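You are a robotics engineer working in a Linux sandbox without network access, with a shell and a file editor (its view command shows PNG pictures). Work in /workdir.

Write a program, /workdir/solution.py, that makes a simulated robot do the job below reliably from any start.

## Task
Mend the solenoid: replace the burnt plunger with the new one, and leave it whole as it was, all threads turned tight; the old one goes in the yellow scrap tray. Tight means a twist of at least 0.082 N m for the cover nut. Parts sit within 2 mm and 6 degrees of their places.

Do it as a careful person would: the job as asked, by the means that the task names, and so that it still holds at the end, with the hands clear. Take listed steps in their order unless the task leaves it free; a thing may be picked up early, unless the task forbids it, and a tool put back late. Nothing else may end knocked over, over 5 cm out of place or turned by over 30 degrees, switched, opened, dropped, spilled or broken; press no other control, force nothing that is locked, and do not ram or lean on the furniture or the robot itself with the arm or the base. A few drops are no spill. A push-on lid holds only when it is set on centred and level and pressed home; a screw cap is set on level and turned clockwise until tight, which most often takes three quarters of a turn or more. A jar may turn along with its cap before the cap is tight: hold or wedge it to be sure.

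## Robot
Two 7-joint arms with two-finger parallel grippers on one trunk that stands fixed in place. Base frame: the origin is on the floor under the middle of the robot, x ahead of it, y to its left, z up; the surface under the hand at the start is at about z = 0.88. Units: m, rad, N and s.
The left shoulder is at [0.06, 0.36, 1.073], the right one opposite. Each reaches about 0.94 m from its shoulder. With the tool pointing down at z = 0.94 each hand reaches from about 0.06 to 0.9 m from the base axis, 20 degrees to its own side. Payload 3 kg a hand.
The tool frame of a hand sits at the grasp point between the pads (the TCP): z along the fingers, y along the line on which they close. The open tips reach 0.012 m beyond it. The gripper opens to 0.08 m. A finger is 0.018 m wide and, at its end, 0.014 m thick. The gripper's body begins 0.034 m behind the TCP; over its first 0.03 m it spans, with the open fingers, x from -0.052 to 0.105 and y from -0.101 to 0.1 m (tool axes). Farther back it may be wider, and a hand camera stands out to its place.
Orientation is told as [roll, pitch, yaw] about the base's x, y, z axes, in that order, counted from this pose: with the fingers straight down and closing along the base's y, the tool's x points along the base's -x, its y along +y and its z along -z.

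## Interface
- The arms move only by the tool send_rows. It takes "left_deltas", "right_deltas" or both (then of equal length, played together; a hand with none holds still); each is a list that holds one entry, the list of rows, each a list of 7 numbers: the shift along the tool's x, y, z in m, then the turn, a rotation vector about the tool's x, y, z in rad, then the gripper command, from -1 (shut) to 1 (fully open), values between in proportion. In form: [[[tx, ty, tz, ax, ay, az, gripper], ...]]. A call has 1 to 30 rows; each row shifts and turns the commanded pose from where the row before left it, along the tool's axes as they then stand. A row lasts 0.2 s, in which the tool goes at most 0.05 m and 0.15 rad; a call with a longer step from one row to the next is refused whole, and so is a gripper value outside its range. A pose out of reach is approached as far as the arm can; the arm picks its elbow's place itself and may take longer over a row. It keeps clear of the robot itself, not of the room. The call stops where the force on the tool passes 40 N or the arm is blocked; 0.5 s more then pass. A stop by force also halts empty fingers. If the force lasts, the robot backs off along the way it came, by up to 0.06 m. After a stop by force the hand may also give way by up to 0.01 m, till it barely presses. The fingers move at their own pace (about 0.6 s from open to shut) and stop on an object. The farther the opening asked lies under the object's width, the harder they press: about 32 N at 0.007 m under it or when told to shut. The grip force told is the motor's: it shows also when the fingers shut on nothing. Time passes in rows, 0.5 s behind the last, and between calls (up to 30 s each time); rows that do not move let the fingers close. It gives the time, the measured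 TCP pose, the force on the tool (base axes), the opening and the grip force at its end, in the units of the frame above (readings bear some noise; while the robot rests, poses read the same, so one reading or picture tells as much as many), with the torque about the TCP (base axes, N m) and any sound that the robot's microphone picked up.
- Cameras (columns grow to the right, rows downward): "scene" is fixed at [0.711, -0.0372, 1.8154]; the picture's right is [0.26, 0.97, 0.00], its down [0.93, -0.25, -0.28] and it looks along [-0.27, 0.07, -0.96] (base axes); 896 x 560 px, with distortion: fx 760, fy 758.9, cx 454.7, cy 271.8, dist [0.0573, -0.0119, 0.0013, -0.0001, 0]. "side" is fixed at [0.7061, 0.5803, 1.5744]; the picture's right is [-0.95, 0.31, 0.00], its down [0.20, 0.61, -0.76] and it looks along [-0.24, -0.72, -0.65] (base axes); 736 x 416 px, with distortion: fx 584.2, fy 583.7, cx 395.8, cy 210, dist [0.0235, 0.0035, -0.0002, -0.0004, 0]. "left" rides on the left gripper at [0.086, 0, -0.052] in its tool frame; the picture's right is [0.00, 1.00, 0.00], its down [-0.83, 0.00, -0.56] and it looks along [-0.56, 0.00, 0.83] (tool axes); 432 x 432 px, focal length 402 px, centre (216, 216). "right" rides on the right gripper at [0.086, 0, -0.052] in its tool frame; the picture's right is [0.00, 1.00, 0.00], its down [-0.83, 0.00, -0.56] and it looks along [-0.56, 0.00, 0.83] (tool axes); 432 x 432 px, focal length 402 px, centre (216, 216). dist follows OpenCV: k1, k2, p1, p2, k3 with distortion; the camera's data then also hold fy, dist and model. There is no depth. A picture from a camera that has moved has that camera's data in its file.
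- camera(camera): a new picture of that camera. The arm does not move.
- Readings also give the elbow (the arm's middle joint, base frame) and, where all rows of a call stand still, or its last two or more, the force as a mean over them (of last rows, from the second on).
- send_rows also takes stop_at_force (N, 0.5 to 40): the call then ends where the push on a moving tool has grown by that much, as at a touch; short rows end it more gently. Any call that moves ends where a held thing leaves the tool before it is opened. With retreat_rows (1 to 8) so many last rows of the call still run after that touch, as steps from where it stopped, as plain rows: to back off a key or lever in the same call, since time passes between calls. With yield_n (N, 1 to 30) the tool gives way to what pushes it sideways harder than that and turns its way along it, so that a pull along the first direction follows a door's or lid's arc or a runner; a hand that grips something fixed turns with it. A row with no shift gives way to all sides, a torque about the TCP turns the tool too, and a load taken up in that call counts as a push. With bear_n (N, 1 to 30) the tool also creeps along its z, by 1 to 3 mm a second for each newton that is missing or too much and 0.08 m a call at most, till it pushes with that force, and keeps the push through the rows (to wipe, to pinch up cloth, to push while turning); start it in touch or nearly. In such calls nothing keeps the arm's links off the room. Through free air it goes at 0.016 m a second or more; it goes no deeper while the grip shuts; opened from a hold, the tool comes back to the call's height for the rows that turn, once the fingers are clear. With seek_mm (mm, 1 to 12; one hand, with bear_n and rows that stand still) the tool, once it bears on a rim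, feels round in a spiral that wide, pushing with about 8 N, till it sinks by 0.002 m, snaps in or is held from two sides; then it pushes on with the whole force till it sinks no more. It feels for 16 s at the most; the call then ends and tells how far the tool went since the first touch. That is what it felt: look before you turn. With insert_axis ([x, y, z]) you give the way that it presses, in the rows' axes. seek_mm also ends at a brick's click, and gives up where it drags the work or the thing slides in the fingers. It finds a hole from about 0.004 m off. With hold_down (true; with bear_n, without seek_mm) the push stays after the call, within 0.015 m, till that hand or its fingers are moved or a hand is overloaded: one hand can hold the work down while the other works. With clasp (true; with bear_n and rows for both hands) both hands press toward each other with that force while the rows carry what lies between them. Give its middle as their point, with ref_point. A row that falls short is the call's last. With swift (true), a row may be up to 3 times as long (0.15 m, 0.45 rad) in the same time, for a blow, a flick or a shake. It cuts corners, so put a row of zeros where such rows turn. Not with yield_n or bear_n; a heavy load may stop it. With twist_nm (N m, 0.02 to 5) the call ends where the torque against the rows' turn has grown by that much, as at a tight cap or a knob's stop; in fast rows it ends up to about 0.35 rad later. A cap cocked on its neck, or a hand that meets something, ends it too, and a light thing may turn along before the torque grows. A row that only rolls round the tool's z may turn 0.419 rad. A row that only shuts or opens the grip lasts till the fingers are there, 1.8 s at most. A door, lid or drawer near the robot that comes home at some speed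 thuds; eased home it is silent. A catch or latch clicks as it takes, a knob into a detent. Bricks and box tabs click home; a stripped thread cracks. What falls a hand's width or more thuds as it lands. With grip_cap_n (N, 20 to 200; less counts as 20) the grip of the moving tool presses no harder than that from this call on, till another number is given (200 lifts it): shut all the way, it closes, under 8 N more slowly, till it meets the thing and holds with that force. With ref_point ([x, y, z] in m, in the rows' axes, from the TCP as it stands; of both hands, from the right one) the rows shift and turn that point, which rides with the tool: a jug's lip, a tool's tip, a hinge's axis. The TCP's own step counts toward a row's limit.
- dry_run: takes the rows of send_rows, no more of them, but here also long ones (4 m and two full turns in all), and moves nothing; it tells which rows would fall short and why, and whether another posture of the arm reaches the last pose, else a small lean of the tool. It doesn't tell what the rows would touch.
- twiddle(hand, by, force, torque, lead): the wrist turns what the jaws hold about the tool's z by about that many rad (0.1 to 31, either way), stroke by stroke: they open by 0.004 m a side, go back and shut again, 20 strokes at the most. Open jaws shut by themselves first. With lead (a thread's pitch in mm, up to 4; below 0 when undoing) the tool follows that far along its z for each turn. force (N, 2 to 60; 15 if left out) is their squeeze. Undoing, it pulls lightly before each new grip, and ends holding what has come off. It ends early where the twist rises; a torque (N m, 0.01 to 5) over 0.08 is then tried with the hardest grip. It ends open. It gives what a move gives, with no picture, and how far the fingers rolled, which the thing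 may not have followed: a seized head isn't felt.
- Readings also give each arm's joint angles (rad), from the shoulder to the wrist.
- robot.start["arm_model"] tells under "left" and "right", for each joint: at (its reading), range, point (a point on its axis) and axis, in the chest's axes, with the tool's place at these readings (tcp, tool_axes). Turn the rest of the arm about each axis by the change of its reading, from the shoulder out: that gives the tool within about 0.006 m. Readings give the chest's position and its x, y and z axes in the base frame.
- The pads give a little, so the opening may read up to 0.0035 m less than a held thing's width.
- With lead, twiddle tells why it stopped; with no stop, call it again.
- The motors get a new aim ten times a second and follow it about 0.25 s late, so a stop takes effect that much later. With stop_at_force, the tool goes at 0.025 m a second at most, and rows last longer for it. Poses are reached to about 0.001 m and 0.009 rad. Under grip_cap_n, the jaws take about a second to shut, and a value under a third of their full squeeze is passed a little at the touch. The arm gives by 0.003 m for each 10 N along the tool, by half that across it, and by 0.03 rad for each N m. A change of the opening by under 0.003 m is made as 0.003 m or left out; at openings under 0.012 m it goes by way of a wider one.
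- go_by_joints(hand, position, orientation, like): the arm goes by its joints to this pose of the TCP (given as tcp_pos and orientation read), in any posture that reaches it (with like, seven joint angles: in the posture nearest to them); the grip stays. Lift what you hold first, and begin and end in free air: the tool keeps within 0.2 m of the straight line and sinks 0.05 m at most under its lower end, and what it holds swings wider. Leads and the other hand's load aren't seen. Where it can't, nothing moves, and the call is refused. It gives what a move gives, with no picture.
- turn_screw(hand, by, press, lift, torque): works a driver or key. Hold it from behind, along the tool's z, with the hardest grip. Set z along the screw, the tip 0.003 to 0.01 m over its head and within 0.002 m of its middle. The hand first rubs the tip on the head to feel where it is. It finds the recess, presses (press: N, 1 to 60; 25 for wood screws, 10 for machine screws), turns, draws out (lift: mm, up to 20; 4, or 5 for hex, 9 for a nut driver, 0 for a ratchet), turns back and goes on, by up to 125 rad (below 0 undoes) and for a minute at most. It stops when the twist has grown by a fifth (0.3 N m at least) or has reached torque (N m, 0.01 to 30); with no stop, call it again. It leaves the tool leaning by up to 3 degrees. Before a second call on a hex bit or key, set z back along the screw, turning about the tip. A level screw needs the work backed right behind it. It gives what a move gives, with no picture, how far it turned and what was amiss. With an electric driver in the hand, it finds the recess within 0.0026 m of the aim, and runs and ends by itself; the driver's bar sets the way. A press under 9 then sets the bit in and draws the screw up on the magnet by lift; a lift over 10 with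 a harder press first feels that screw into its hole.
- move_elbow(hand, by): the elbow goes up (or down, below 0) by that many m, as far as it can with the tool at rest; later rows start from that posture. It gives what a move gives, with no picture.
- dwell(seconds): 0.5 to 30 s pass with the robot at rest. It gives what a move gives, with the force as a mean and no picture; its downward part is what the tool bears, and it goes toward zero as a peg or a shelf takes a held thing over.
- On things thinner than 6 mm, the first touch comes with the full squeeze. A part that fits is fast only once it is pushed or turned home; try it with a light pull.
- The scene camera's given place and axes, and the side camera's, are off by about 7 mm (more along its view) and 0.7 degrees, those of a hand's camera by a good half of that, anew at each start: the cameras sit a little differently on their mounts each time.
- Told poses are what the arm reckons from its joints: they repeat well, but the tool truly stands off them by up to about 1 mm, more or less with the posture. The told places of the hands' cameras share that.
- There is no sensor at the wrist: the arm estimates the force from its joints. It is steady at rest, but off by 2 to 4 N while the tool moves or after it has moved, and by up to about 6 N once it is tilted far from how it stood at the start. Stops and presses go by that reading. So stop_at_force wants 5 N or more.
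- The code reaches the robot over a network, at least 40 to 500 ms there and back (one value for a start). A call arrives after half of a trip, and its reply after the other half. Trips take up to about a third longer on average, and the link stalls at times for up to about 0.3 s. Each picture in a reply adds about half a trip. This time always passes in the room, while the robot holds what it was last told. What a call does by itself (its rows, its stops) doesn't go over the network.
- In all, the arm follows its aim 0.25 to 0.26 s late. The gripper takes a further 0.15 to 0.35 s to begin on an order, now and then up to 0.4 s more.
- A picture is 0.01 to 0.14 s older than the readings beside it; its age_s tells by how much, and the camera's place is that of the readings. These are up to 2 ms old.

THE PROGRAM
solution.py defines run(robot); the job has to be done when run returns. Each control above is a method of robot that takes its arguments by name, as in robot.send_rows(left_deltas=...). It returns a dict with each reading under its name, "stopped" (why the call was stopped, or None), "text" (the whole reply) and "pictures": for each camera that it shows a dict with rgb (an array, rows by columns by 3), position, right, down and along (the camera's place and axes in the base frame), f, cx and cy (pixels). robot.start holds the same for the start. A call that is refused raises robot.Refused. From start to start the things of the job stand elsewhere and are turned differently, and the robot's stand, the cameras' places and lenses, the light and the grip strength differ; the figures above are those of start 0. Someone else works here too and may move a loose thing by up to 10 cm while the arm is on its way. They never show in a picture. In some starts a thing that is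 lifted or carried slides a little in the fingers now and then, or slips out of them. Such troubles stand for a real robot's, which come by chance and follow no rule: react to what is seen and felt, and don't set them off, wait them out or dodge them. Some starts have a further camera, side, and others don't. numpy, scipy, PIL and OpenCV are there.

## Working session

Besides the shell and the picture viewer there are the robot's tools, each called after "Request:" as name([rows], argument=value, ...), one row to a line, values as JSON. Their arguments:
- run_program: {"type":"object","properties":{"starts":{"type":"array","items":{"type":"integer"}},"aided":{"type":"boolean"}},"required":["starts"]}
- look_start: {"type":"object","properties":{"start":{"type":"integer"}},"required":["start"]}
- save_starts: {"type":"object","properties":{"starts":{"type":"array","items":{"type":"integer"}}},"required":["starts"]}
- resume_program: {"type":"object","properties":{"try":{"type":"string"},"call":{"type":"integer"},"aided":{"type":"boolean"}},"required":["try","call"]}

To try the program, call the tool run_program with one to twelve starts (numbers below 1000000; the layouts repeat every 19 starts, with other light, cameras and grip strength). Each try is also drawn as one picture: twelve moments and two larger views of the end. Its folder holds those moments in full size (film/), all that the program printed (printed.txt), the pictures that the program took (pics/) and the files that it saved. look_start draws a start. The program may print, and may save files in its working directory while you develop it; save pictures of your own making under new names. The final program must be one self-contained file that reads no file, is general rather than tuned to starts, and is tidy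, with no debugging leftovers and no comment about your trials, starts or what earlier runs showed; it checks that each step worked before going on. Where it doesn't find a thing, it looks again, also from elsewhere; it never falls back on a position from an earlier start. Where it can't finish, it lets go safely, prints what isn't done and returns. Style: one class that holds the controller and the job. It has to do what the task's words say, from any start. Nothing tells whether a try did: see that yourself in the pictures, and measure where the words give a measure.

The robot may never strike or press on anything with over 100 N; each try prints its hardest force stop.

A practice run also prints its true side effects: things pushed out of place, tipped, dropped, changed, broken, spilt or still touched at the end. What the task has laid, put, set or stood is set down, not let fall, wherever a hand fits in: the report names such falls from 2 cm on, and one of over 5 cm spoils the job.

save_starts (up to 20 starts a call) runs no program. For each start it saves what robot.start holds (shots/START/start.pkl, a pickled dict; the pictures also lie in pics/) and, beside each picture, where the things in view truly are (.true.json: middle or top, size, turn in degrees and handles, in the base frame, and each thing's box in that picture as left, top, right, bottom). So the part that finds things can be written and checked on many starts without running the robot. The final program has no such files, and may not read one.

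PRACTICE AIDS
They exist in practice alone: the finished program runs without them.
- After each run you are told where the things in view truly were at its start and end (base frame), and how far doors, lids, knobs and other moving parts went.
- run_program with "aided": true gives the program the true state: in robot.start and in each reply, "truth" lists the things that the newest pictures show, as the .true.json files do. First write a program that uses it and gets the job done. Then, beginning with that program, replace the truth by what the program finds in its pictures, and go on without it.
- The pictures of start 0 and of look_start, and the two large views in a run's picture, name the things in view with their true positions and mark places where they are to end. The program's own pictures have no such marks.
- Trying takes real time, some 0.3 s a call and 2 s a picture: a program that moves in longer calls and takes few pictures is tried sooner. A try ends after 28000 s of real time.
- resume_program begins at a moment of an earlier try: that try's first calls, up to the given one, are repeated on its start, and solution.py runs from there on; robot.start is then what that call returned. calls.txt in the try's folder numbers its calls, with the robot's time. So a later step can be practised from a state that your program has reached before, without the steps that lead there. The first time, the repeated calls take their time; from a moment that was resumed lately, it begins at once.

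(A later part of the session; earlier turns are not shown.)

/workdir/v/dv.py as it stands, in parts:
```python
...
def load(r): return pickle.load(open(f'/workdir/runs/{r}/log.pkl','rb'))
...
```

```bash
cd /workdir; cat dev/base.py dev/e9.py; ls runs
```

```text
import numpy as np, cv2, pickle, time
from scipy.spatial.transform import Rotation as Rot
R0 = np.diag([-1.0, 1.0, -1.0])
SH = {'left': np.array([0.06, 0.36]), 'right': np.array([0.06, -0.36])}
def rot(yaw=0, pitch=0, roll=0):
    return Rot.from_euler('xyz', [roll, pitch, yaw]).as_matrix() @ R0
def down(yaw, lean=0.0):
    return rot(yaw) @ Rot.from_rotvec([0, lean, 0]).as_matrix()
def wrap(a, p=2 * np.pi): return (a + p / 2) % p - p / 2
def G(w): return float(np.clip(w / 0.04 - 1, -1, 1))
def unit(a): return np.array([np.cos(a), np.sin(a)])
class B:
    def __init__(s, robot):
        s.r = robot; s.last = robot.start; s.n = 0; s.log = []
        s.note(robot.start)
        s.cmd = {h: s.pose(h) for h in SH}
        s.g = {h: (G(s.last[h + '_finger_gap']) if s.last[h + '_grip_force'] < 5 else -1.0) for h in SH}
        s.yaw = {}
        for h in SH:
            p = s.cmd[h][0]; y = s.last[h + '_orientation'][2]
            est = s.az(h, p) + s.last[h + '_joint angles'][6] * (1 if h == 'left' else -1)
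            s.yaw[h] = est + wrap(y - est)
        s.lean = {h: 0.0 for h in SH}
    def az(s, h, p): return np.arctan2(p[1] - SH[h][1], p[0] - SH[h][0])
    def fit_yaw(s, h, p, yaw, period=2 * np.pi):
        mid = s.az(h, p) + (-0.785 if h == 'left' else 0.785)
        return mid + wrap(yaw - mid, period)
    def note(s, o):
        if 'left_tcp_pos' in o: s.last = o
        if o.get('truth'): s.T = o['truth']
        return o
    def th(s, name): return [t for t in s.T if t['name'] == name and 'centre' in t]
    def pose(s, h):
        r, p, y = s.last[h + '_orientation']
        return np.array(s.last[h + '_tcp_pos'], float), rot(y, p, r)
    def play(s, h, way, **kw):
        for i in range(0, len(way), 30):
            p, R = s.cmd[h]; rows = []
            for q, Q, g in way[i:i + 30]:
                d = np.round(R.T @ (q - p), 4) if q is not None else np.zeros(3)
                a = np.round(Rot.from_matrix(R.T @ Q).as_rotvec(), 3) if Q is not None else np.zeros(3)
                p = p + R @ d; R = R @ Rot.from_rotvec(a).as_matrix()
                rows.append([float(x) for x in (*d, *a, g)])
            s.cmd[h] = (p, R); s.g[h] = g
            o = s.note(s.r.send_rows(**{h + '_deltas': [rows]}, **kw))
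            if o['stopped'] or 'bear_n' in kw:
                print('STOP', o['time'], str(o['stopped'])[:90]) if 'as much as' not in str(o['stopped']) else 0; s.cmd[h] = s.pose(h)
                if o['stopped']: break
        return o
    def go(s, h, p=None, yaw=None, lean=None, g=None, step=0.04, astep=0.13, hold=0, **kw):
        p0 = s.cmd[h][0]; y0 = s.yaw[h]; l0 = s.lean[h]
        p = p0 if p is None else np.array(p, float); yaw = y0 if yaw is None else yaw; lean = l0 if lean is None else lean
        g = s.g[h] if g is None else g
        n = max(1, int(np.ceil(max(np.linalg.norm(p - p0) / step, np.hypot(yaw - y0, lean - l0) / astep))))
        way = [(p0 + (p - p0) * t, down(y0 + (yaw - y0) * t, l0 + (lean - l0) * t), g) for t in np.arange(1, n + 1) / n]
        s.yaw[h] = yaw; s.lean[h] = lean
        return s.play(h, way + [(None, None, g)] * hold, **kw)
    def grip(s, h, g, **kw): return s.play(h, [(None, None, g)], **kw)
    def show(s, h, tag=''):
        o = s.last
        print(tag, 't', o['time'], o[h + '_tcp_pos'], o[h + '_orientation'], 'F', o.get(h + '_mean force', o[h + '_contact_force']), 'Tz', o[h + '_ft_torque'][2], 'gap', o[h + '_finger_gap'], o[h + '_grip_force'])
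    def pic(s, c, tag=''):
        o = s.note(s.r.camera(camera=c)); p = o['pictures'][c]
        s.log.append(dict(tag=tag, cam=c, pic=p, truth=o.get('truth'), read={k: v for k, v in s.last.items() if k not in ('pictures', 'text', 'truth')}))
        return p
    def save(s): pickle.dump(s.log, open('log.pkl', 'wb'))
    def look_at(s, h, P, yaw, lean, dist, tag=''):
        R = down(yaw, lean)
        cam = np.array(P) - R @ np.array([-0.5636, 0, 0.826]) * dist
        s.go(h, cam - R @ np.array([0.086, 0, -0.052]), yaw, lean)
        return s.pic(h, tag)
    def strokes(s, h, xy, z, yaw, n, sign, fast=True):
        way = []; op = G(0.019)
        for k in range(n):
            p = np.array([*xy, z])
            for t in (1, 2, 3): way.append((p, down(yaw + sign * np.pi * (1 / 6 - t / 9)), op))
            z += sign * 0.001 / 6
            p = np.array([*xy, z])
            way += [(p + [0, 0, 0.0001], None, -1), (None, None, -1)] if fast else [(None, None, -1)]
            for t in (1, 2, 3): way.append((p, down(yaw + sign * np.pi * (t / 9 - 1 / 6)), -1))
            way += [(p + [0, 0, 0.0001], None, op), (None, None, op)] if fast else [(None, None, op)]
        s.yaw[h] = yaw + sign * np.pi / 6
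        s.play(h, way)
        return z
    def studs(s):
        t = s.th('solenoid body')[0]; a = np.radians(t['yaw'] + 90)
        c = np.array(t['centre'][:2]) - 0.0052 * unit(a)
        return c, a
NAMES = ('solenoid body', 'new plunger', 'cover seal', 'solenoid cover', 'arc shield', 'burnt plunger', 'yellow scrap tray', 'wooden plunger block', 'cover nut')
class Lost(Exception): pass
class J(B):
    def note(s, o):
        B.note(s, o)
        if not hasattr(s, 'K'): s.K = {}; s.held = None; s.rel = None
        for l in o['text'].split('\n'):
            if 'ound' in l: print('SOUND', o.get('time'), l)
        if o.get('truth'):
            for t in o['truth']:
                if 'tilt' in t and t['name'] != 'cover nut':
                    k = s.K.get(t['name'])
                    if k and t['name'] != s.held and np.linalg.norm(np.array(k['centre']) - t['centre']) > 0.006: print('MOVED', s.last['time'], t['name'], k['centre'], k['yaw'], '->', t['centre'], t['yaw'], t['tilt'])
                    s.K[t['name']] = t
        return o
    def th(s, name): return [s.K[name]] if name != 'cover nut' else B.th(s, name)
    def xy(s, name):
        t = s.K[name]; p = np.array(t['centre'][:2])
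        if name == 'solenoid cover': p = p - 0.0070 * unit(np.radians(t['yaw'] + 90))
        return p
    def nut(s, p):
        L = s.th('cover nut')
        return min(L, key=lambda t: np.linalg.norm(t['centre'][:2] - p[:2])) if L else None
    def check(s, h, tag):
        s.pic(h, tag); p, R = s.pose(h)
        t = s.nut(p) if s.held == 'cover nut' else s.K[s.held]
        if t is not None:
            rel = np.r_[1000 * R.T @ (np.array(t['centre']) - p), t['tilt'], wrap(t['yaw'] - np.degrees(s.yaw[h]), 360)]
            if s.rel is not None and (np.abs(rel - s.rel)[:3].max() > 1.5 or np.abs(rel - s.rel)[3:].max() > 2.5): print('SLID', s.last['time'], s.held, tag, s.rel.round(1), rel.round(1), s.last[h + '_finger_gap'])
            s.rel = rel
        if s.last[h + '_finger_gap'] < 0.004: raise Lost()
    def go(s, h, *a, **kw):
        o = B.go(s, h, *a, **kw)
        if o['stopped'] and 'left the tool' in o['stopped']: raise Lost()
        return o
    def travel(s, h, xy, z, yaw=None, g=None, top=1.03):
        p = s.cmd[h][0]
        if p[2] < top: s.go(h, [p[0], p[1], top], step=0.02)
        s.go(h, [*xy, max(top, z)], yaw, 0.0, g=g)
        if z < top: s.go(h, [*xy, z], step=0.03)
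    def pick(s, h, name, xy, z, w, yaw, over=0.03):
        s.travel(h, xy, z + 0.09, yaw, g=G(w)); s.pic(h, 'far ' + name)
        for k in range(3):
            xy = np.array(s.nut(xy)['centre'][:2]) if name == 'cover nut' else s.xy(name)
            s.go(h, [*xy, max(s.cmd[h][0][2], z + over)]); s.go(h, [*xy, z + over]); s.pic(h, 'over ' + name)
            xy2 = np.array(s.nut(xy)['centre'][:2]) if name == 'cover nut' else s.xy(name)
            if np.linalg.norm(xy - xy2) < 0.002: break
            print('MOVED late', name, xy, xy2); s.go(h, [*xy, z + 0.09])
        o = s.go(h, [*xy, z], step=0.005, stop_at_force=6); s.pic(h, 'at ' + name)
        s.grip(h, -1); s.held = name; s.rel = None; s.check(h, 'gripped ' + name)
    def put(s, h, xy, z, w, yaw=None, top=1.03):
        name = s.held; p = s.cmd[h][0]
        s.go(h, [p[0], p[1], p[2] + 0.025], step=0.005); s.check(h, 'lifted ' + name)
        s.travel(h, xy, z + 0.025, yaw, top=top); s.check(h, 'carried ' + name)
        s.go(h, [*xy, z - 0.008], step=0.005, stop_at_force=5); s.check(h, 'down ' + name); print('put', name, round(s.pose(h)[0][2] - z, 4))
        s.grip(h, G(w)); s.held = None; s.go(h, [*xy, z + 0.04]); s.pic(h, 'left ' + name)
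    def insert(s, h, off, z, zover, w, yaw, top=1.03):
        name = s.held; p = s.cmd[h][0]
        s.go(h, [p[0], p[1], p[2] + 0.025], step=0.005); s.check(h, 'lifted ' + name)
        c, a = s.studs(); s.travel(h, c + off(a), top, yaw, top=top); s.check(h, 'carried ' + name)
        c, a = s.studs(); s.go(h, [*(c + off(a)), top]); s.go(h, [*(c + off(a)), zover]); s.check(h, 'before ' + name)
        s.go(h, [*(c + off(a)), z], step=0.003, stop_at_force=5); s.check(h, 'in ' + name); print('insert', name, s.pose(h)[0][2], z)
        s.held = None
        if w: s.grip(h, G(w)); s.go(h, [*c, 1.02]); s.pic(h, 'placed ' + name)
    def nut_yaw(s, h, n, a):
        yaw = s.fit_yaw(h, n, a + np.pi)
        if abs(yaw - s.az(h, n) + 0.785) > 2.05: yaw = s.fit_yaw(h, n, a)
        return yaw
    def spots(s):
        rots = [t for n, t in s.K.items() if 'rotor' in n or n == 'vice jaw']
        tilt = any(t['name'] == 'vice jaw' and abs(t['axis'][0]) > 0.3 for t in s.r.start['truth']) or any(t['yaw'] == -135 for t in rots)
        e = unit(np.pi / 4) if tilt else np.array([0, 1.0]); d = np.array([e[1], -e[0]])
        job = [np.array(s.K[n]['centre'][:2]) for n in ('solenoid body', 'new plunger', 'yellow scrap tray', 'wooden plunger block') if n in s.K]
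        dep = [q @ d for q in job]; c = job[0]
        C = [e * u + d * v for u in np.arange(c @ e - 0.2, c @ e + 0.45, 0.01) for v in np.arange(min(dep), min(max(dep), min(dep) + 0.12) + 0.001, 0.01)]
        C = [q for q in C if np.linalg.norm(q - SH['left']) < 0.76 and np.linalg.norm(q - c) > 0.165 and np.linalg.norm(q - job[1]) > 0.13 and min(np.linalg.norm(q - j) for j in job[2:]) > 0.11]
        out = []
        for r in (0.025, 0.025, 0.025, 0.06, 0.035):
            D = [q for q in C if all(np.linalg.norm(q - p) > r + rp for p, rp in out)]
            out.append((min(D, key=lambda q: np.linalg.norm(q - c)), r))
        return [p for p, r in out]
def tz(b, h, n=2): return np.mean([b.note(b.r.dwell(seconds=0.5))[h + '_ft_torque'][2] for _ in range(n)])
def job(b):
    h = 'left'
    b.go('right', [0.42, -0.28, 1.22]); b.go(h, [0.40, 0.45, 1.22]); b.pic('scene', 'scene')
    c, a0 = b.studs(); az = b.az(h, c)
    b.look_at(h, [*c, 0.96], az, 0, 0.27, 'calib'); c, a0 = b.studs()
    for y, l, d in ((1.4, 0, 0.15), (0, 0, 0.14), (0, -0.3, 0.17), (-1.5, 0, 0.15), (-3.0, 0, 0.15), (-3.0, 0.3, 0.15)): b.look_at(h, [*c, 0.96], az + y, l, d, 'calib')
    b.go(h, [c[0] - 0.1, c[1], 1.2], 0.0, 0.25)
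    for dy in (-0.07, 0.0, 0.07, 0.14, 0.21, 0.28): b.go(h, [c[0] - 0.06, c[1] + dy, 1.22], 0.0, 0.25); b.pic(h, 'survey')
    S = b.spots(); print('spots', np.round(S, 3).tolist())
    for k in range(3):
        c, a0 = b.studs(); a = a0 + k * 2 * np.pi / 3; n = c + 0.0385 * unit(a); yaw = b.nut_yaw(h, n, a)
        b.travel(h, n, 1.03, yaw, g=G(0.019)); b.pic(h, 'far stud')
        c, a0 = b.studs(); a = a0 + k * 2 * np.pi / 3; n = c + 0.0385 * unit(a); yaw = b.nut_yaw(h, n, a)
        b.go(h, [*n, 1.03], yaw); b.go(h, [*n, 1.0]); b.pic(h, 'over stud')
        z = 0.9755; b.go(h, [*n, z], stop_at_force=8); b.pic(h, 'at stud'); b.grip(h, -1)
        b.go(h, yaw=yaw + np.pi / 6); b.grip(h, G(0.019))
        for j in range(10):
            z = b.strokes(h, n, z, yaw, 12 if j < 3 else 1, 1, fast=False); b.pic(h, 'undo')
            if j >= 3:
                b.grip(h, -1); z0 = b.pose(h)[0][2]; b.go(h, [*n, z + 0.002], hold=2)
                if b.pose(h)[0][2] - z0 > 0.0012: print('free', j, b.last[h + '_grip_force']); break
                b.go(h, [*n, z]); b.grip(h, G(0.019))
        b.held = 'cover nut'; b.rel = None; b.check(h, 'gripped cover nut')
        b.put(h, S[k], 0.8955, 0.022, b.az(h, S[k]))
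    c, a0 = b.studs(); yaw = b.fit_yaw(h, c, a0 + np.pi, 2 * np.pi / 3); rel = yaw - a0
    b.pick(h, 'solenoid cover', c, 0.9745, 0.052, yaw); b.put(h, S[3], 0.8975, 0.054)
    b.pick(h, 'arc shield' if 'arc shield' in b.K or b.travel(h, c, 1.05) or b.pic(h) else 0, c, 0.9692, 0.026, yaw); b.put(h, S[4], 0.908, 0.03)
    b.pick(h, 'burnt plunger', c, 0.9692, 0.02, yaw)
    t = b.xy('yellow scrap tray'); t = t + 0.015 * (SH[h] - t) / np.linalg.norm(SH[h] - t)
    if np.linalg.norm(t - SH[h]) > 0.775: t = SH[h] + (t - SH[h]) * 0.775 / np.linalg.norm(t - SH[h])
    b.put(h, t, 0.9535, 0.024, b.az(h, t), top=1.045)
    p = b.xy('new plunger')
    if np.linalg.norm(p - SH[h]) > 0.77: print('too far'); return
    b.pick(h, 'new plunger', p, 0.945, 0.026, b.az(h, p))
    b.insert(h, lambda a: 0, 0.970, 1.015, 0.02, yaw, top=1.06)
    b.pick(h, 'arc shield', S[4], 0.902, 0.03, yaw); b.insert(h, lambda a: 0, 0.970, 0.995, 0.026, yaw)
    b.pick(h, 'solenoid cover', S[3], 0.8975, 0.054, np.radians(b.K['solenoid cover']['yaw'] + 90) + rel)
    b.insert(h, lambda a: 0, 0.970, 0.997, 0.054, b.studs()[1] + rel)
    for k in range(3):
        b.pick(h, 'cover nut', S[k], 0.8955, 0.022, b.az(h, S[k]))
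        c, a0 = b.studs(); a = a0 + k * 2 * np.pi / 3; n = c + 0.0385 * unit(a); yaw = b.nut_yaw(h, n, a)
        b.insert(h, lambda a: 0.0385 * unit(a + k * 2 * np.pi / 3), 0.977, 0.994, 0, yaw + np.pi / 6)
        z = b.pose(h)[0][2]; n = b.cmd[h][0][:2]
        if z > 0.985: print('nut not on'); return
        b.go(h, [*n, z - 0.0005], yaw - np.pi / 6); b.grip(h, G(0.019))
        for j in range(3):
            z = b.strokes(h, n, z, yaw, 11, -1, fast=False); b.pic(h, 'screw')
            c, a0 = b.studs(); a = a0 + k * 2 * np.pi / 3; yaw = yaw + wrap(a - yaw, np.pi)
        def rel_nut(): b.pic(h, 'tight'); t = b.nut(n); return t['centre'][2], wrap(t['yaw'] - b.K['solenoid body']['yaw'], 360), b.K['solenoid body']['yaw']
        for j in range(14):
            b.go(h, [*n, z], yaw + np.pi / 6); b.grip(h, -1); z -= 0.001 / 6
            if k == 2:
                o = b.note(b.r.twiddle(hand=h, by=np.pi / 3, lead=1.0, torque=0.12, force=30)); b.cmd[h] = b.pose(h); b.yaw[h] += wrap(o[h + '_orientation'][2] - b.yaw[h]); b.g[h] = G(o[h + '_finger_gap'])
                print('tw', j, round(b.yaw[h] - yaw, 2), o['text'].split('chest axes')[1].split('\n')[1:], rel_nut())
                if o['stopped']: break
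                continue
            b.go(h, [*n, z], yaw - np.pi / 6, astep=0.1); t1 = tz(b, h); gap = b.last[h + '_finger_gap']; b.grip(h, G(0.019)); t2 = tz(b, h)
            r = rel_nut(); print('st', k, j, round(t1, 3), round(t1 - t2, 3), gap, r)
            if gap > 0.012 or t1 - t2 > 0.1: break
    b.travel(h, c, 1.1, g=1); b.look_at(h, [*c, 0.96], az, 0, 0.18, 'end')
def run(robot):
    b = J(robot)
    try: job(b)
    except Lost:
        h = 'left'; print('LOST', b.last['time'], b.held, b.last['left_tcp_pos']); b.pic(h, 'lost'); p = b.pose(h)[0]
        b.go(h, [p[0], p[1], 1.1], g=1); b.look_at(h, [p[0], p[1], 0.88], b.yaw[h], 0.2, 0.33, 'lost'); print([t for t in b.T if t['name'] == b.held])
    finally: b.save()
002_start1
003_start1
004_start1
005_start1
006_start1
007_start1
007_start20
008_start1
009_start1
010_start1
011_start1
012_start0
012_start12
012_start14
012_start17
012_start18
012_start3
012_start5
012_start6
012_start7
012_start8
013_start1
```

View /workdir/start0/pics/000_scene.png

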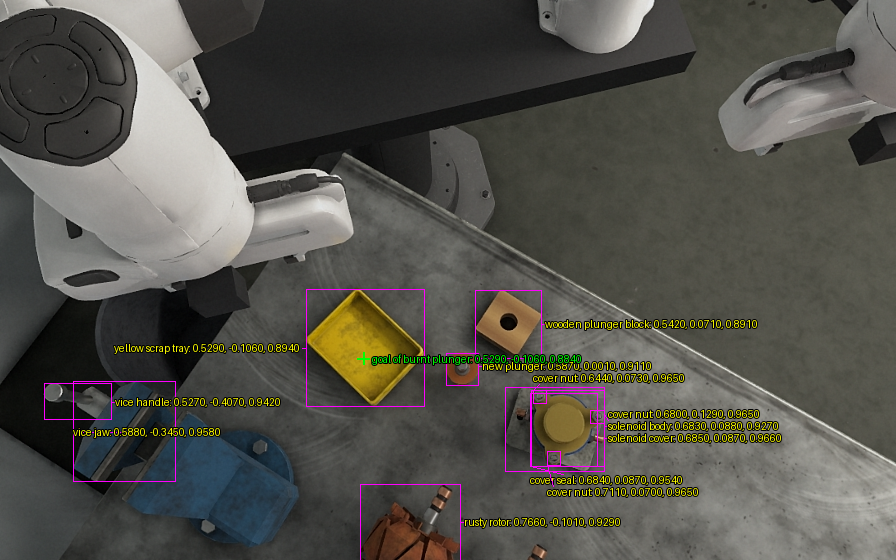

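```bash
cd /workdir; cat v/t5.py; cat v/t3.py; cat zoom.py lm.py; ls runs/012_start3; cat runs/012_start3/printed.txt | cut -c1-200 | head -70
```

```text
from dv import *
def studs(v,pose,closed,bare,hidden):
    m=unmeasured(SEAL_MODEL+(cover_model(77,False) if closed else []))+stud_model(80 if closed else 77,bare)
    return refine(v,m,pose,np.array([.0006,.0006,1e-5,1e-5,1e-5,.015]),(4,3,2),hidden)
def hull(kind,pose): return [outward(pose,np.vstack([at_height(s.loops[0]*1.05,z) for z in s.z])) for s in kind.model]
NUT=Record(model=[prism('grey',0,11,circle(7))])
for r in RUNS:
    log=load(r)
    for i,e in enumerate(log):
        if not e['tag'].startswith('in '): continue
        name=e['tag'][3:]; v=V(log[i-2],mount(r)); vb=V(log[i-1],mount(r)); vi=V(e,mount(r)); g=truth(log[i-2],'solenoid body'); kind={'new plunger':NEW,'arc shield':SHIELD,'solenoid cover':COVER,'cover nut':NUT}[name]
        zt={'new plunger':.065,'arc shield':.022,'solenoid cover':.0175,'cover nut':.0155}[name]; vg=V(log[i-4],mount(r)); zt=vg.tool.t[2]-.88
        guess=compose(v.tool,frame([0,0,zt],np.diag([-1.,1,-1])))
        if kind is NUT: top,q=nut_near(v,outward(guess,NUT_TOP*UP),.004); h=frame(top-NUT_TOP*UP,guess.R)
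        else:
            if kind is COVER: guess=frame(guess.t,guess.R@rotation(np.pi*UP))
            h=refine(v,kind.model,guess,np.array([.002,.002,.001,.005,.005,.1 if kind is COVER else .001]),(10,6,3,2)); q=h.quality
        H=hull(kind,h); s=refine(v,(CLOSED if kind is NUT else OPEN).model,g,standing_slack(OPEN),(10,6,3,2),H); k=int(np.argmin(apart(outward(s,at_height(STUDS*MM,0)),vi.tool.t)))
        st=studs(v,s,kind is NUT,[k] if kind is NUT else range(3),H); rel=relative(v.tool,h); tgt=outward(st,at_height(STUDS[k]*MM,0)) if kind is NUT else st.t
        off=lambda w:((outward(w.tool,rel.t)-tgt)@w.tool.R)[:2]*1e3
        print(r[4:].ljust(7),name.ljust(14),'z %.4f'%vi.tool.t[2],'hand',rel.t*1e3-[0,0,zt*1e3],'q %.2f %.2f %.2f'%(q,s.quality,st.quality),'studs-seal',(st.t-s.t)[:2]*1e3,'off before',off(vb),'in',off(vi),'yaw %.1f'%np.degrees(wrap(yaw_of(compose(vb.tool,rel))-yaw_of(st),TURN/3)) if kind is COVER else '')
from dv import *
import g7
for r in RUNS:
    log=load(r); E=[e for e in log if e['tag']=='far stud'][:2]+[e for e in log if e['tag'] in('left solenoid cover','far solenoid cover')][:2]
    m=mount_by_fingers([V(e) for e in E],MOUNT); print(r,len(E),relative(mount(r),m).t*1e3)
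S=[]
for r in RUNS:
    for e in load(r)[1:]:
        g=truth(e,'yellow scrap tray')
        if g and e['tag'] in('survey','calib','left burnt plunger'):
            v=V(e,mount(r)); g=upright(g.t,yaw_of(g)-np.pi/2)
            if inside(v,project(v,g.t),60): S.append([v,g])
def tray(D): return [prism('yellow',0,14,oblong(D['l0'],D['w0'],D['c0'])),prism('yellow',14,D['h'],oblong(D['l'],D['w'],D['c']))]
D=dict(l0=108,w0=84,c0=8,l=114,w=89,c=8,h=28); print(len(S))
for i in range(2): D=g7.dims(S,tray,D,list(D),np.array([.003,.003,.0003,.002,.002,.1]))
mont([draw(s[0],tray(D),s[2],1) for s in S[:8]],4)
import sys,pickle,cv2,numpy as np
# zoom.py cols size run:idx:x0:y0:w ...
cols=int(sys.argv[1]); S=int(sys.argv[2]); C={}; out=[]
for a in sys.argv[3:]:
    r,i,x,y,w=a.split(':'); i,x,y,w=map(int,(i,x,y,w))
    if r not in C: C[r]=pickle.load(open(f'runs/{r}/log.pkl','rb'))
    im=C[r][i]['pic']['rgb'][y:y+w,x:x+w]
    im=cv2.resize(im,(S,S),interpolation=cv2.INTER_CUBIC).copy(); cv2.putText(im,f'{r[-7:]}:{i}',(3,12),0,0.45,(255,0,255)); out.append(im)
while len(out)%cols: out.append(out[0]*0)
cv2.imwrite('my/m.png',np.vstack([np.hstack(out[i:i+cols]) for i in range(0,len(out),cols)])[...,::-1])
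import sys,pickle
from PIL import Image, ImageDraw
log=pickle.load(open(sys.argv[1]+'/log.pkl','rb'))
cols=int(sys.argv[2]); sc=float(sys.argv[3]); sel=sys.argv[4:]
L=[(i,e) for i,e in enumerate(log) if not sel or e['tag'] in sel or str(i) in sel]
w=int(432*sc)
W=Image.new('RGB',(w*cols,w*((len(L)+cols-1)//cols)))
for k,(i,e) in enumerate(L):
    im=Image.fromarray(e['pic']['rgb']); im=im.resize((w,int(im.height*w/im.width)),Image.LANCZOS)
    ImageDraw.Draw(im).text((3,3),f"{i} {e['tag']}",fill=(255,0,255))
    W.paste(im,((k%cols)*w,(k//cols)*w))
W.save('my/m.png')
calls.txt
film
film.png
log.pkl
pics
printed.txt
solution.py
MOVED 0.0 regulator screw [0.651, 0.476, 1.009] -90.0 -> [0.651, 0.523, 1.009] -90.0 0
MOVED 2.0 regulator screw [0.651, 0.523, 1.009] -90.0 -> [0.651, 0.476, 1.009] -90.0 0
MOVED 2.0 regulator screw [0.651, 0.476, 1.009] -90.0 -> [0.651, 0.523, 1.009] -90.0 0
MOVED 3.6 regulator screw [0.651, 0.523, 1.009] -90.0 -> [0.651, 0.476, 1.009] -90.0 0
MOVED 3.6 regulator screw [0.651, 0.476, 1.009] -90.0 -> [0.651, 0.523, 1.009] -90.0 0
MOVED 3.6 regulator screw [0.651, 0.523, 1.009] -90.0 -> [0.651, 0.476, 1.009] -90.0 0
MOVED 3.6 regulator screw [0.651, 0.476, 1.009] -90.0 -> [0.651, 0.523, 1.009] -90.0 0
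spots [[0.392, 0.276], [0.482, 0.276], [0.432, 0.306], [0.362, 0.356], [0.482, 0.346]]
free 3 23.2
put cover nut 0.0
free 3 23.3
put cover nut -0.0002
free 3 23.1
put cover nut 0.001
put solenoid cover -0.0005
put arc shield 0.0012
SLID 588.7 burnt plunger carried burnt plunger [ -0.2   0.5  38.5   1.  -30. ] [  0.3   0.6  38.4   1.  -33. ] 0.011
put burnt plunger 0.0001
insert new plunger 0.9833 0.97
MOVED 625.5 new plunger [0.43, 0.116, 0.963] 68.0 -> [0.43, 0.119, 0.931] 63.0 0
insert arc shield 0.9701 0.97
MOVED 658.0 arc shield [0.43, 0.12, 0.958] -117.0 -> [0.43, 0.119, 0.951] -118.0 0
insert solenoid cover 0.9749 0.97
insert cover nut 0.9812 0.977
st 0 0 0.1 -0.005 0.0116 (0.966, 151.0, -118.0)
st 0 1 0.065 -0.005 0.0116 (0.965, 92.0, -118.0)
st 0 2 0.055 0.01 0.013 (0.965, 69.0, -118.0)
insert cover nut 0.9887 0.977
nut not on
```

```bash
cd /workdir; python -c "
import pickle
log=pickle.load(open('runs/012_start5/log.pkl','rb'))
print(len(log)); 
import itertools
print([(k,[i for i,_ in g][0]) for k,g in itertools.groupby(enumerate(log),key=lambda x:x[1]['tag'])][:400].__repr__()[:3000])
"; python lm.py runs/012_start5 5 0.75 1 2 3 9 11 14 15 16 21 22 23 24 25 26 55 56 57 58 59 60
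```

```text
109
[('scene', 0), ('calib', 1), ('survey', 8), ('far stud', 14), ('over stud', 15), ('at stud', 16), ('undo', 17), ('gripped cover nut', 21), ('lifted cover nut', 22), ('carried cover nut', 23), ('down cover nut', 24), ('left cover nut', 25), ('far stud', 26), ('over stud', 27), ('at stud', 28), ('undo', 29), ('gripped cover nut', 33), ('lifted cover nut', 34), ('carried cover nut', 35), ('down cover nut', 36), ('left cover nut', 37), ('far stud', 38), ('over stud', 39), ('at stud', 40), ('undo', 41), ('gripped cover nut', 45), ('lifted cover nut', 46), ('carried cover nut', 47), ('down cover nut', 48), ('left cover nut', 49), ('far solenoid cover', 50), ('over solenoid cover', 51), ('at solenoid cover', 52), ('gripped solenoid cover', 53), ('lifted solenoid cover', 54), ('carried solenoid cover', 55), ('down solenoid cover', 56), ('left solenoid cover', 57), ('far arc shield', 58), ('over arc shield', 59), ('at arc shield', 60), ('gripped arc shield', 61), ('lifted arc shield', 62), ('carried arc shield', 63), ('down arc shield', 64), ('left arc shield', 65), ('far burnt plunger', 66), ('over burnt plunger', 67), ('at burnt plunger', 68), ('gripped burnt plunger', 69), ('lifted burnt plunger', 70), ('carried burnt plunger', 71), ('down burnt plunger', 72), ('left burnt plunger', 73), ('far new plunger', 74), ('over new plunger', 75), ('at new plunger', 76), ('gripped new plunger', 77), ('lifted new plunger', 78), ('carried new plunger', 79), ('before new plunger', 80), ('in new plunger', 81), ('placed new plunger', 82), ('far arc shield', 83), ('over arc shield', 84), ('at arc shield', 85), ('gripped arc shield', 86), ('lifted arc shield', 87), ('carried arc shield', 88), ('before arc shield', 89), ('in arc shield', 90), ('placed arc shield', 91), ('far solenoid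 cover', 92), ('over solenoid cover', 93), ('at solenoid cover', 94), ('gripped solenoid cover', 95), ('lifted solenoid cover', 96), ('carried solenoid cover', 97), ('before solenoid cover', 98), ('in solenoid cover', 99), ('placed solenoid cover', 100), ('far cover nut', 101), ('over cover nut', 102), ('at cover nut', 103), ('gripped cover nut', 104), ('lifted cover nut', 105), ('carried cover nut', 106), ('before cover nut', 107), ('in cover nut', 108)]
```

View /workdir/my/m.png

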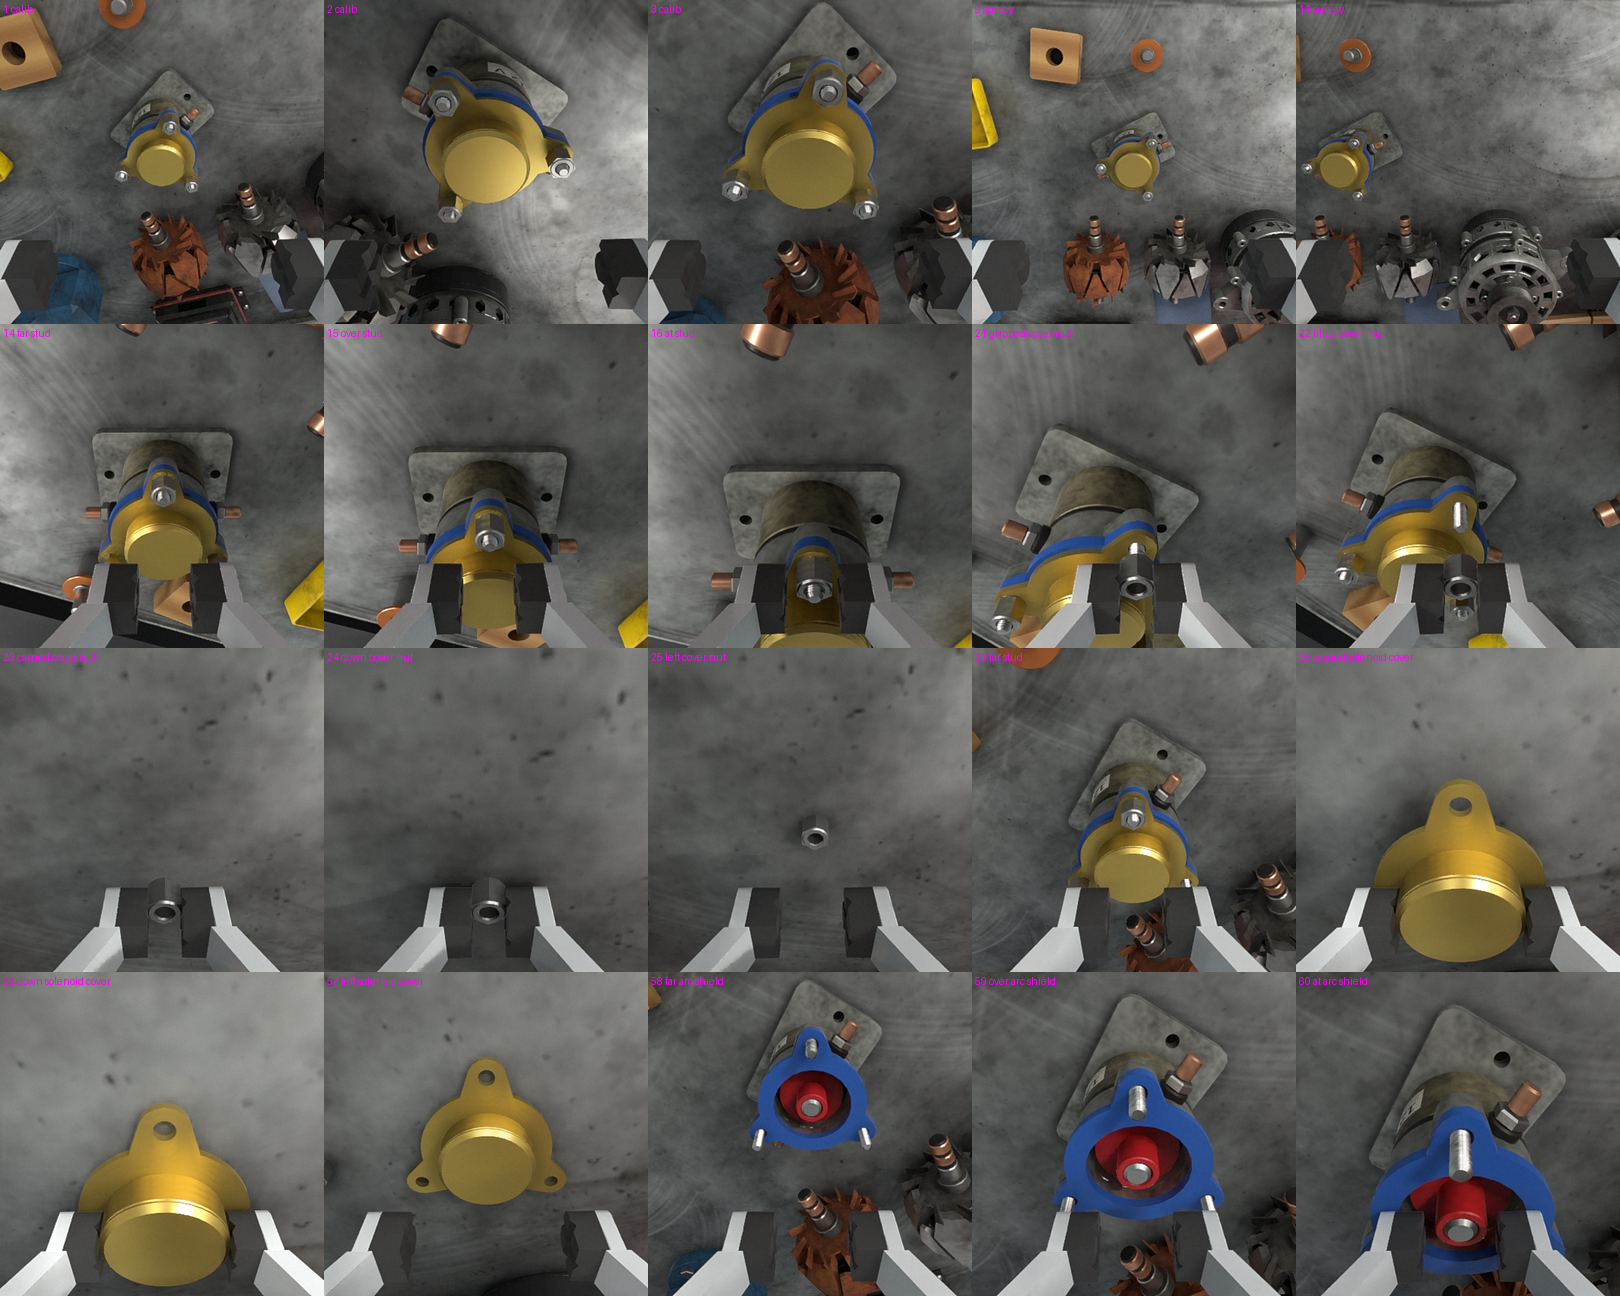

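```bash
cd /workdir; python lm.py runs/012_start5 5 0.75 63 66 67 70 71 73 74 76 78 79 80 81 82 84 88 89 91 98 107 108
```

```text
(no output)
```

View /workdir/my/m.png

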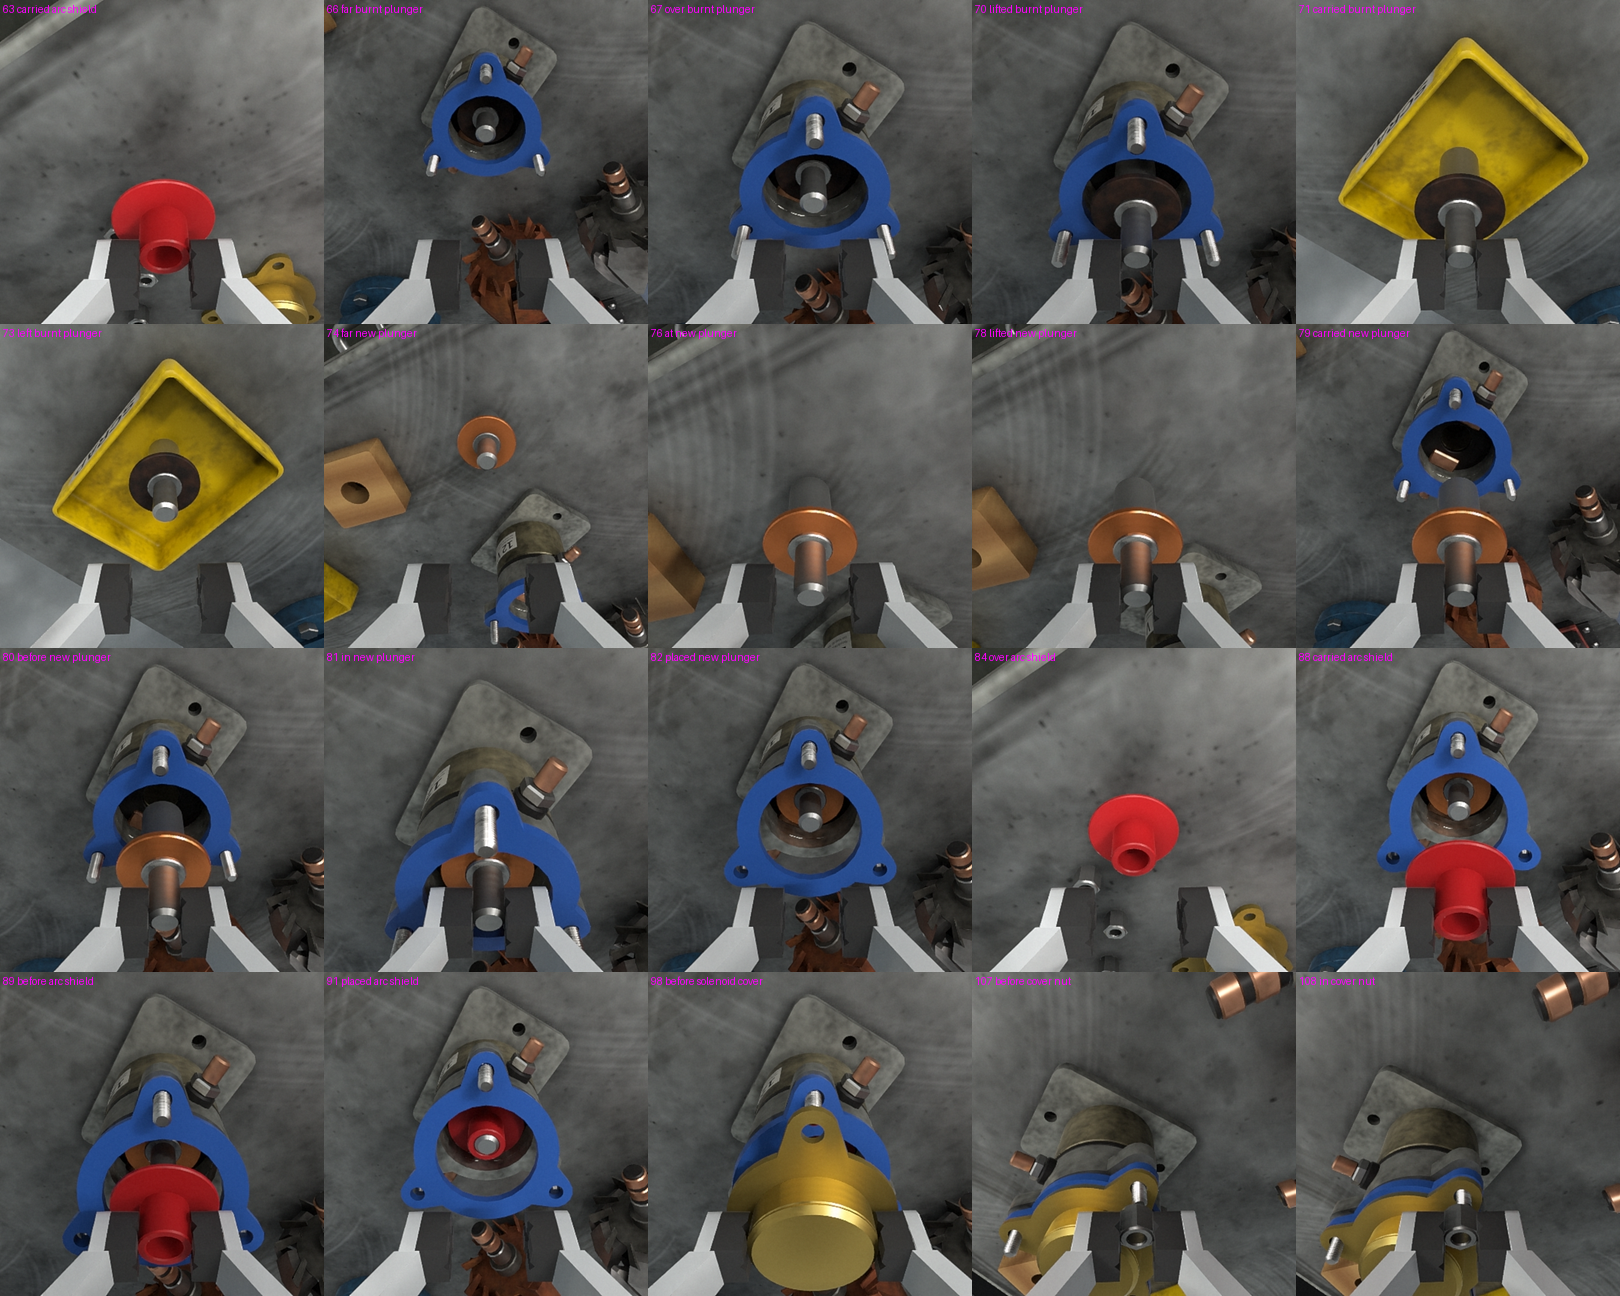

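```bash
cd /workdir; grep -h -E "^(tw|st )" runs/012_start{0,12,14,18}/printed.txt runs/013_start1/printed.txt | cut -c1-260 | head -50; python - <<'E'
import json,numpy as np,glob
for s in range(19):
    T=json.load(open(glob.glob(f'shots/{s}/**/*scene.true.json',recursive=True)[0]))
    T=T if isinstance(T,list) else T.get('things',T)
    d={t['name']:t for t in T if 'centre' in t}
    out=[]
    for n in ('solenoid body','new plunger','yellow scrap tray','wooden plunger block'):
        if n in d:
            p=np.array(d[n]['centre'][:2]); out.append('%s (%.2f %.2f) L%.2f R%.2f'%(n[:4],*p,np.hypot(*(p-[.06,.36])),np.hypot(*(p-[.06,-.36]))))
    print(s,' | '.join(out))
E
```

```text
0 sole (0.68 0.09) L0.68 R0.77 | new  (0.59 0.00) L0.64 R0.64 | yell (0.53 -0.11) L0.66 R0.53 | wood (0.54 0.07) L0.56 R0.65
1 sole (0.58 0.07) L0.60 R0.68 | new  (0.70 0.05) L0.71 R0.76 | yell (0.66 -0.19) L0.81 R0.62 | wood (0.64 -0.06) L0.71 R0.65
2 sole (0.62 0.12) L0.61 R0.74 | new  (0.62 -0.03) L0.68 R0.65 | yell (0.55 -0.16) L0.71 R0.53 | wood (0.51 0.00) L0.58 R0.58
3 sole (0.43 0.12) L0.45 R0.61 | new  (0.51 -0.02) L0.59 R0.57 | yell (0.48 -0.18) L0.69 R0.46
4 sole (0.68 0.14) L0.66 R0.79 | new  (0.62 -0.03) L0.68 R0.65 | yell (0.51 -0.13) L0.66 R0.50 | wood (0.48 0.02) L0.54 R0.57
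5 sole (0.66 0.13) L0.64 R0.77 | new  (0.52 0.14) L0.51 R0.68 | yell (0.60 -0.13) L0.73 R0.59
6 sole (0.69 0.22) L0.64 R0.85 | new  (0.64 0.36) L0.58 R0.93 | yell (0.73 0.07) L0.73 R0.80 | wood (0.63 0.04) L0.65 R0.69
7 sole (0.72 0.07) L0.72 R0.79 | new  (0.56 0.19) L0.52 R0.74 | yell (0.68 -0.12) L0.79 R0.67 | wood (0.62 0.00) L0.66 R0.66
8 sole (0.67 0.13) L0.66 R0.78 | new  (0.69 0.02) L0.71 R0.73 | yell (0.58 -0.18) L0.75 R0.55 | wood (0.60 -0.03) L0.66 R0.63
9 sole (0.59 0.16) L0.56 R0.74 | new  (0.64 -0.02) L0.69 R0.67 | yell (0.56 -0.14) L0.71 R0.55 | wood (0.54 -0.00) L0.60 R0.60
10 sole (0.72 0.15) L0.70 R0.84 | new  (0.60 0.12) L0.59 R0.72 | yell (0.70 -0.15) L0.82 R0.67 | wood (0.61 0.01) L0.65 R0.67
11 sole (0.50 0.12) L0.50 R0.65 | new  (0.62 0.08) L0.63 R0.71 | yell (0.55 -0.20) L0.74 R0.51 | wood (0.51 -0.01) L0.58 R0.57
12 sole (0.60 0.27) L0.55 R0.83 | new  (0.56 0.17) L0.53 R0.72 | yell (0.59 -0.07) L0.68 R0.61 | wood (0.64 0.14) L0.62 R0.76
13 sole (0.68 0.14) L0.66 R0.80 | new  (0.77 -0.11) L0.85 R0.75 | yell (0.64 -0.20) L0.81 R0.60 | wood (0.57 -0.07) L0.67 R0.59
14 sole (0.56 0.28) L0.51 R0.82 | new  (0.62 0.17) L0.59 R0.77 | yell (0.59 -0.11) L0.71 R0.59 | wood (0.63 0.08) L0.64 R0.72
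15 sole (0.55 0.01) L0.60 R0.61 | new  (0.55 0.14) L0.54 R0.71 | yell (0.54 -0.21) L0.75 R0.51
16 sole (0.66 0.15) L0.63 R0.78 | new  (0.54 -0.06) L0.64 R0.56 | yell (0.38 -0.19) L0.63 R0.36 | wood (0.47 0.01) L0.54 R0.56
17 sole (0.62 0.00) L0.67 R0.67 | new  (0.63 0.16) L0.60 R0.77 | yell (0.41 -0.05) L0.54 R0.46 | wood (0.48 0.05) L0.52 R0.59
18 sole (0.73 0.25) L0.68 R0.91 | new  (0.63 0.25) L0.58 R0.84 | yell (0.77 -0.00) L0.79 R0.79 | wood (0.63 0.10) L0.63 R0.73
```

```bash
cd /workdir; grep -h -E "^(tw|st )" runs/012_start*/printed.txt runs/013_start1/printed.txt runs/011_start1/printed.txt | cut -c1-230 | head -60; tail -n 4 runs/012_start{0,12,14,18}/printed.txt | cut -c1-200
```

```text
st 0 0 -0.11 -0.02 0.0113 (0.966, 150.0, -126.0)
st 0 1 -0.025 -0.01 0.0113 (0.965, 91.0, -127.0)
st 0 2 -0.01 -0.025 0.0125 (0.965, 73.0, -127.0)
st 1 0 -0.025 0.015 0.0115 (0.966, 149.0, -127.0)
st 1 1 -0.04 -0.005 0.0115 (0.965, 89.0, -127.0)
st 1 2 -0.17 -0.015 0.013 (0.965, 70.0, -128.0)
tw 0 -0.52 ['fingers rolled: 1.047', 'strokes: 1'] (0.966, 151.0, -128.0)
tw 1 -0.53 ['fingers rolled: 1.047', 'strokes: 1'] (0.965, 90.0, -128.0)
tw 2 0.27 ['fingers rolled: 0.035', 'strokes: 2', 'stopped: the twist at the wrist rose to the torque asked for'] (0.965, 75.0, -128.0)
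st 0 0 0.1 -0.005 0.0116 (0.966, 151.0, -118.0)
st 0 1 0.065 -0.005 0.0116 (0.965, 92.0, -118.0)
st 0 2 0.055 0.01 0.013 (0.965, 69.0, -118.0)
st 0 0 -0.11 -0.01 0.0115 (0.966, 149.0, -123.0)
st 0 1 -0.175 -0.005 0.0115 (0.965, 90.0, -123.0)
st 0 2 -0.115 0.09 0.0115 (0.965, 58.0, -145.0)
st 0 0 0.015 -0.005 0.0116 (0.966, 150.0, -23.0)
st 0 1 -0.075 -0.01 0.0116 (0.965, 91.0, -23.0)
st 0 2 -0.1 -0.12 0.0126 (0.965, 70.0, -23.0)
st 1 0 0.045 0.145 0.0116 (0.966, 150.0, -28.0)
tw 0 -0.52 ['fingers rolled: 1.047', 'strokes: 1'] (0.966, 150.0, -29.0)
tw 1 -0.53 ['fingers rolled: 1.047', 'strokes: 1'] (0.965, 90.0, -29.0)
tw 2 0.31 ['fingers rolled: 0.035', 'strokes: 2', 'stopped: the twist at the wrist rose to the torque asked for'] (0.965, 77.0, -29.0)
==> runs/012_start0/printed.txt <==
  File "solution.py", line 168, in spots
    out.append((min(D, key=lambda q: np.linalg.norm(q - c)), r))
                ~~~^^^^^^^^^^^^^^^^^^^^^^^^^^^^^^^^^^^^^^^^
ValueError: min() iterable argument is empty

==> runs/012_start12/printed.txt <==
MOVED 562.9 arc shield [0.597, 0.272, 0.957] -69.0 -> [0.596, 0.272, 0.951] -69.0 0
insert solenoid cover 0.9756 0.97
insert cover nut 0.988 0.977
nut not on

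==> runs/012_start14/printed.txt <==
MOVED 538.8 arc shield [0.633, 0.634, 0.89] -75.0 -> [0.641, 0.634, 0.89] -69.0 0
MOVED 538.8 cover seal [0.64, 0.636, 0.915] -73.0 -> [0.657, 0.644, 0.884] -16.0 2
LOST 540.2 arc shield [0.632, 0.6344, 0.9113]
[{'name': 'arc shield', 'centre': [0.639, 0.631, 0.89], 'size': [0.042, 0.042, 0.02], 'yaw': -69.0, 'tilt': 0, 'foot_top_z': [0.88, 0.899]}]

==> runs/012_start18/printed.txt <==
put arc shield 0.0013
STOP 484.5 stopped in row 6 (left hand): the held thing left the tool; the commanded pose is now the 
LOST 484.5 burnt plunger [0.7253, 0.2557, 0.9943]
[{'name': 'burnt plunger', 'centre': [0.726, 0.255, 0.931], 'size': [0.038, 0.038, 0.062], 'yaw': -97.0, 'tilt': 0, 'foot_top_z': [0.9, 0.962]}]
```

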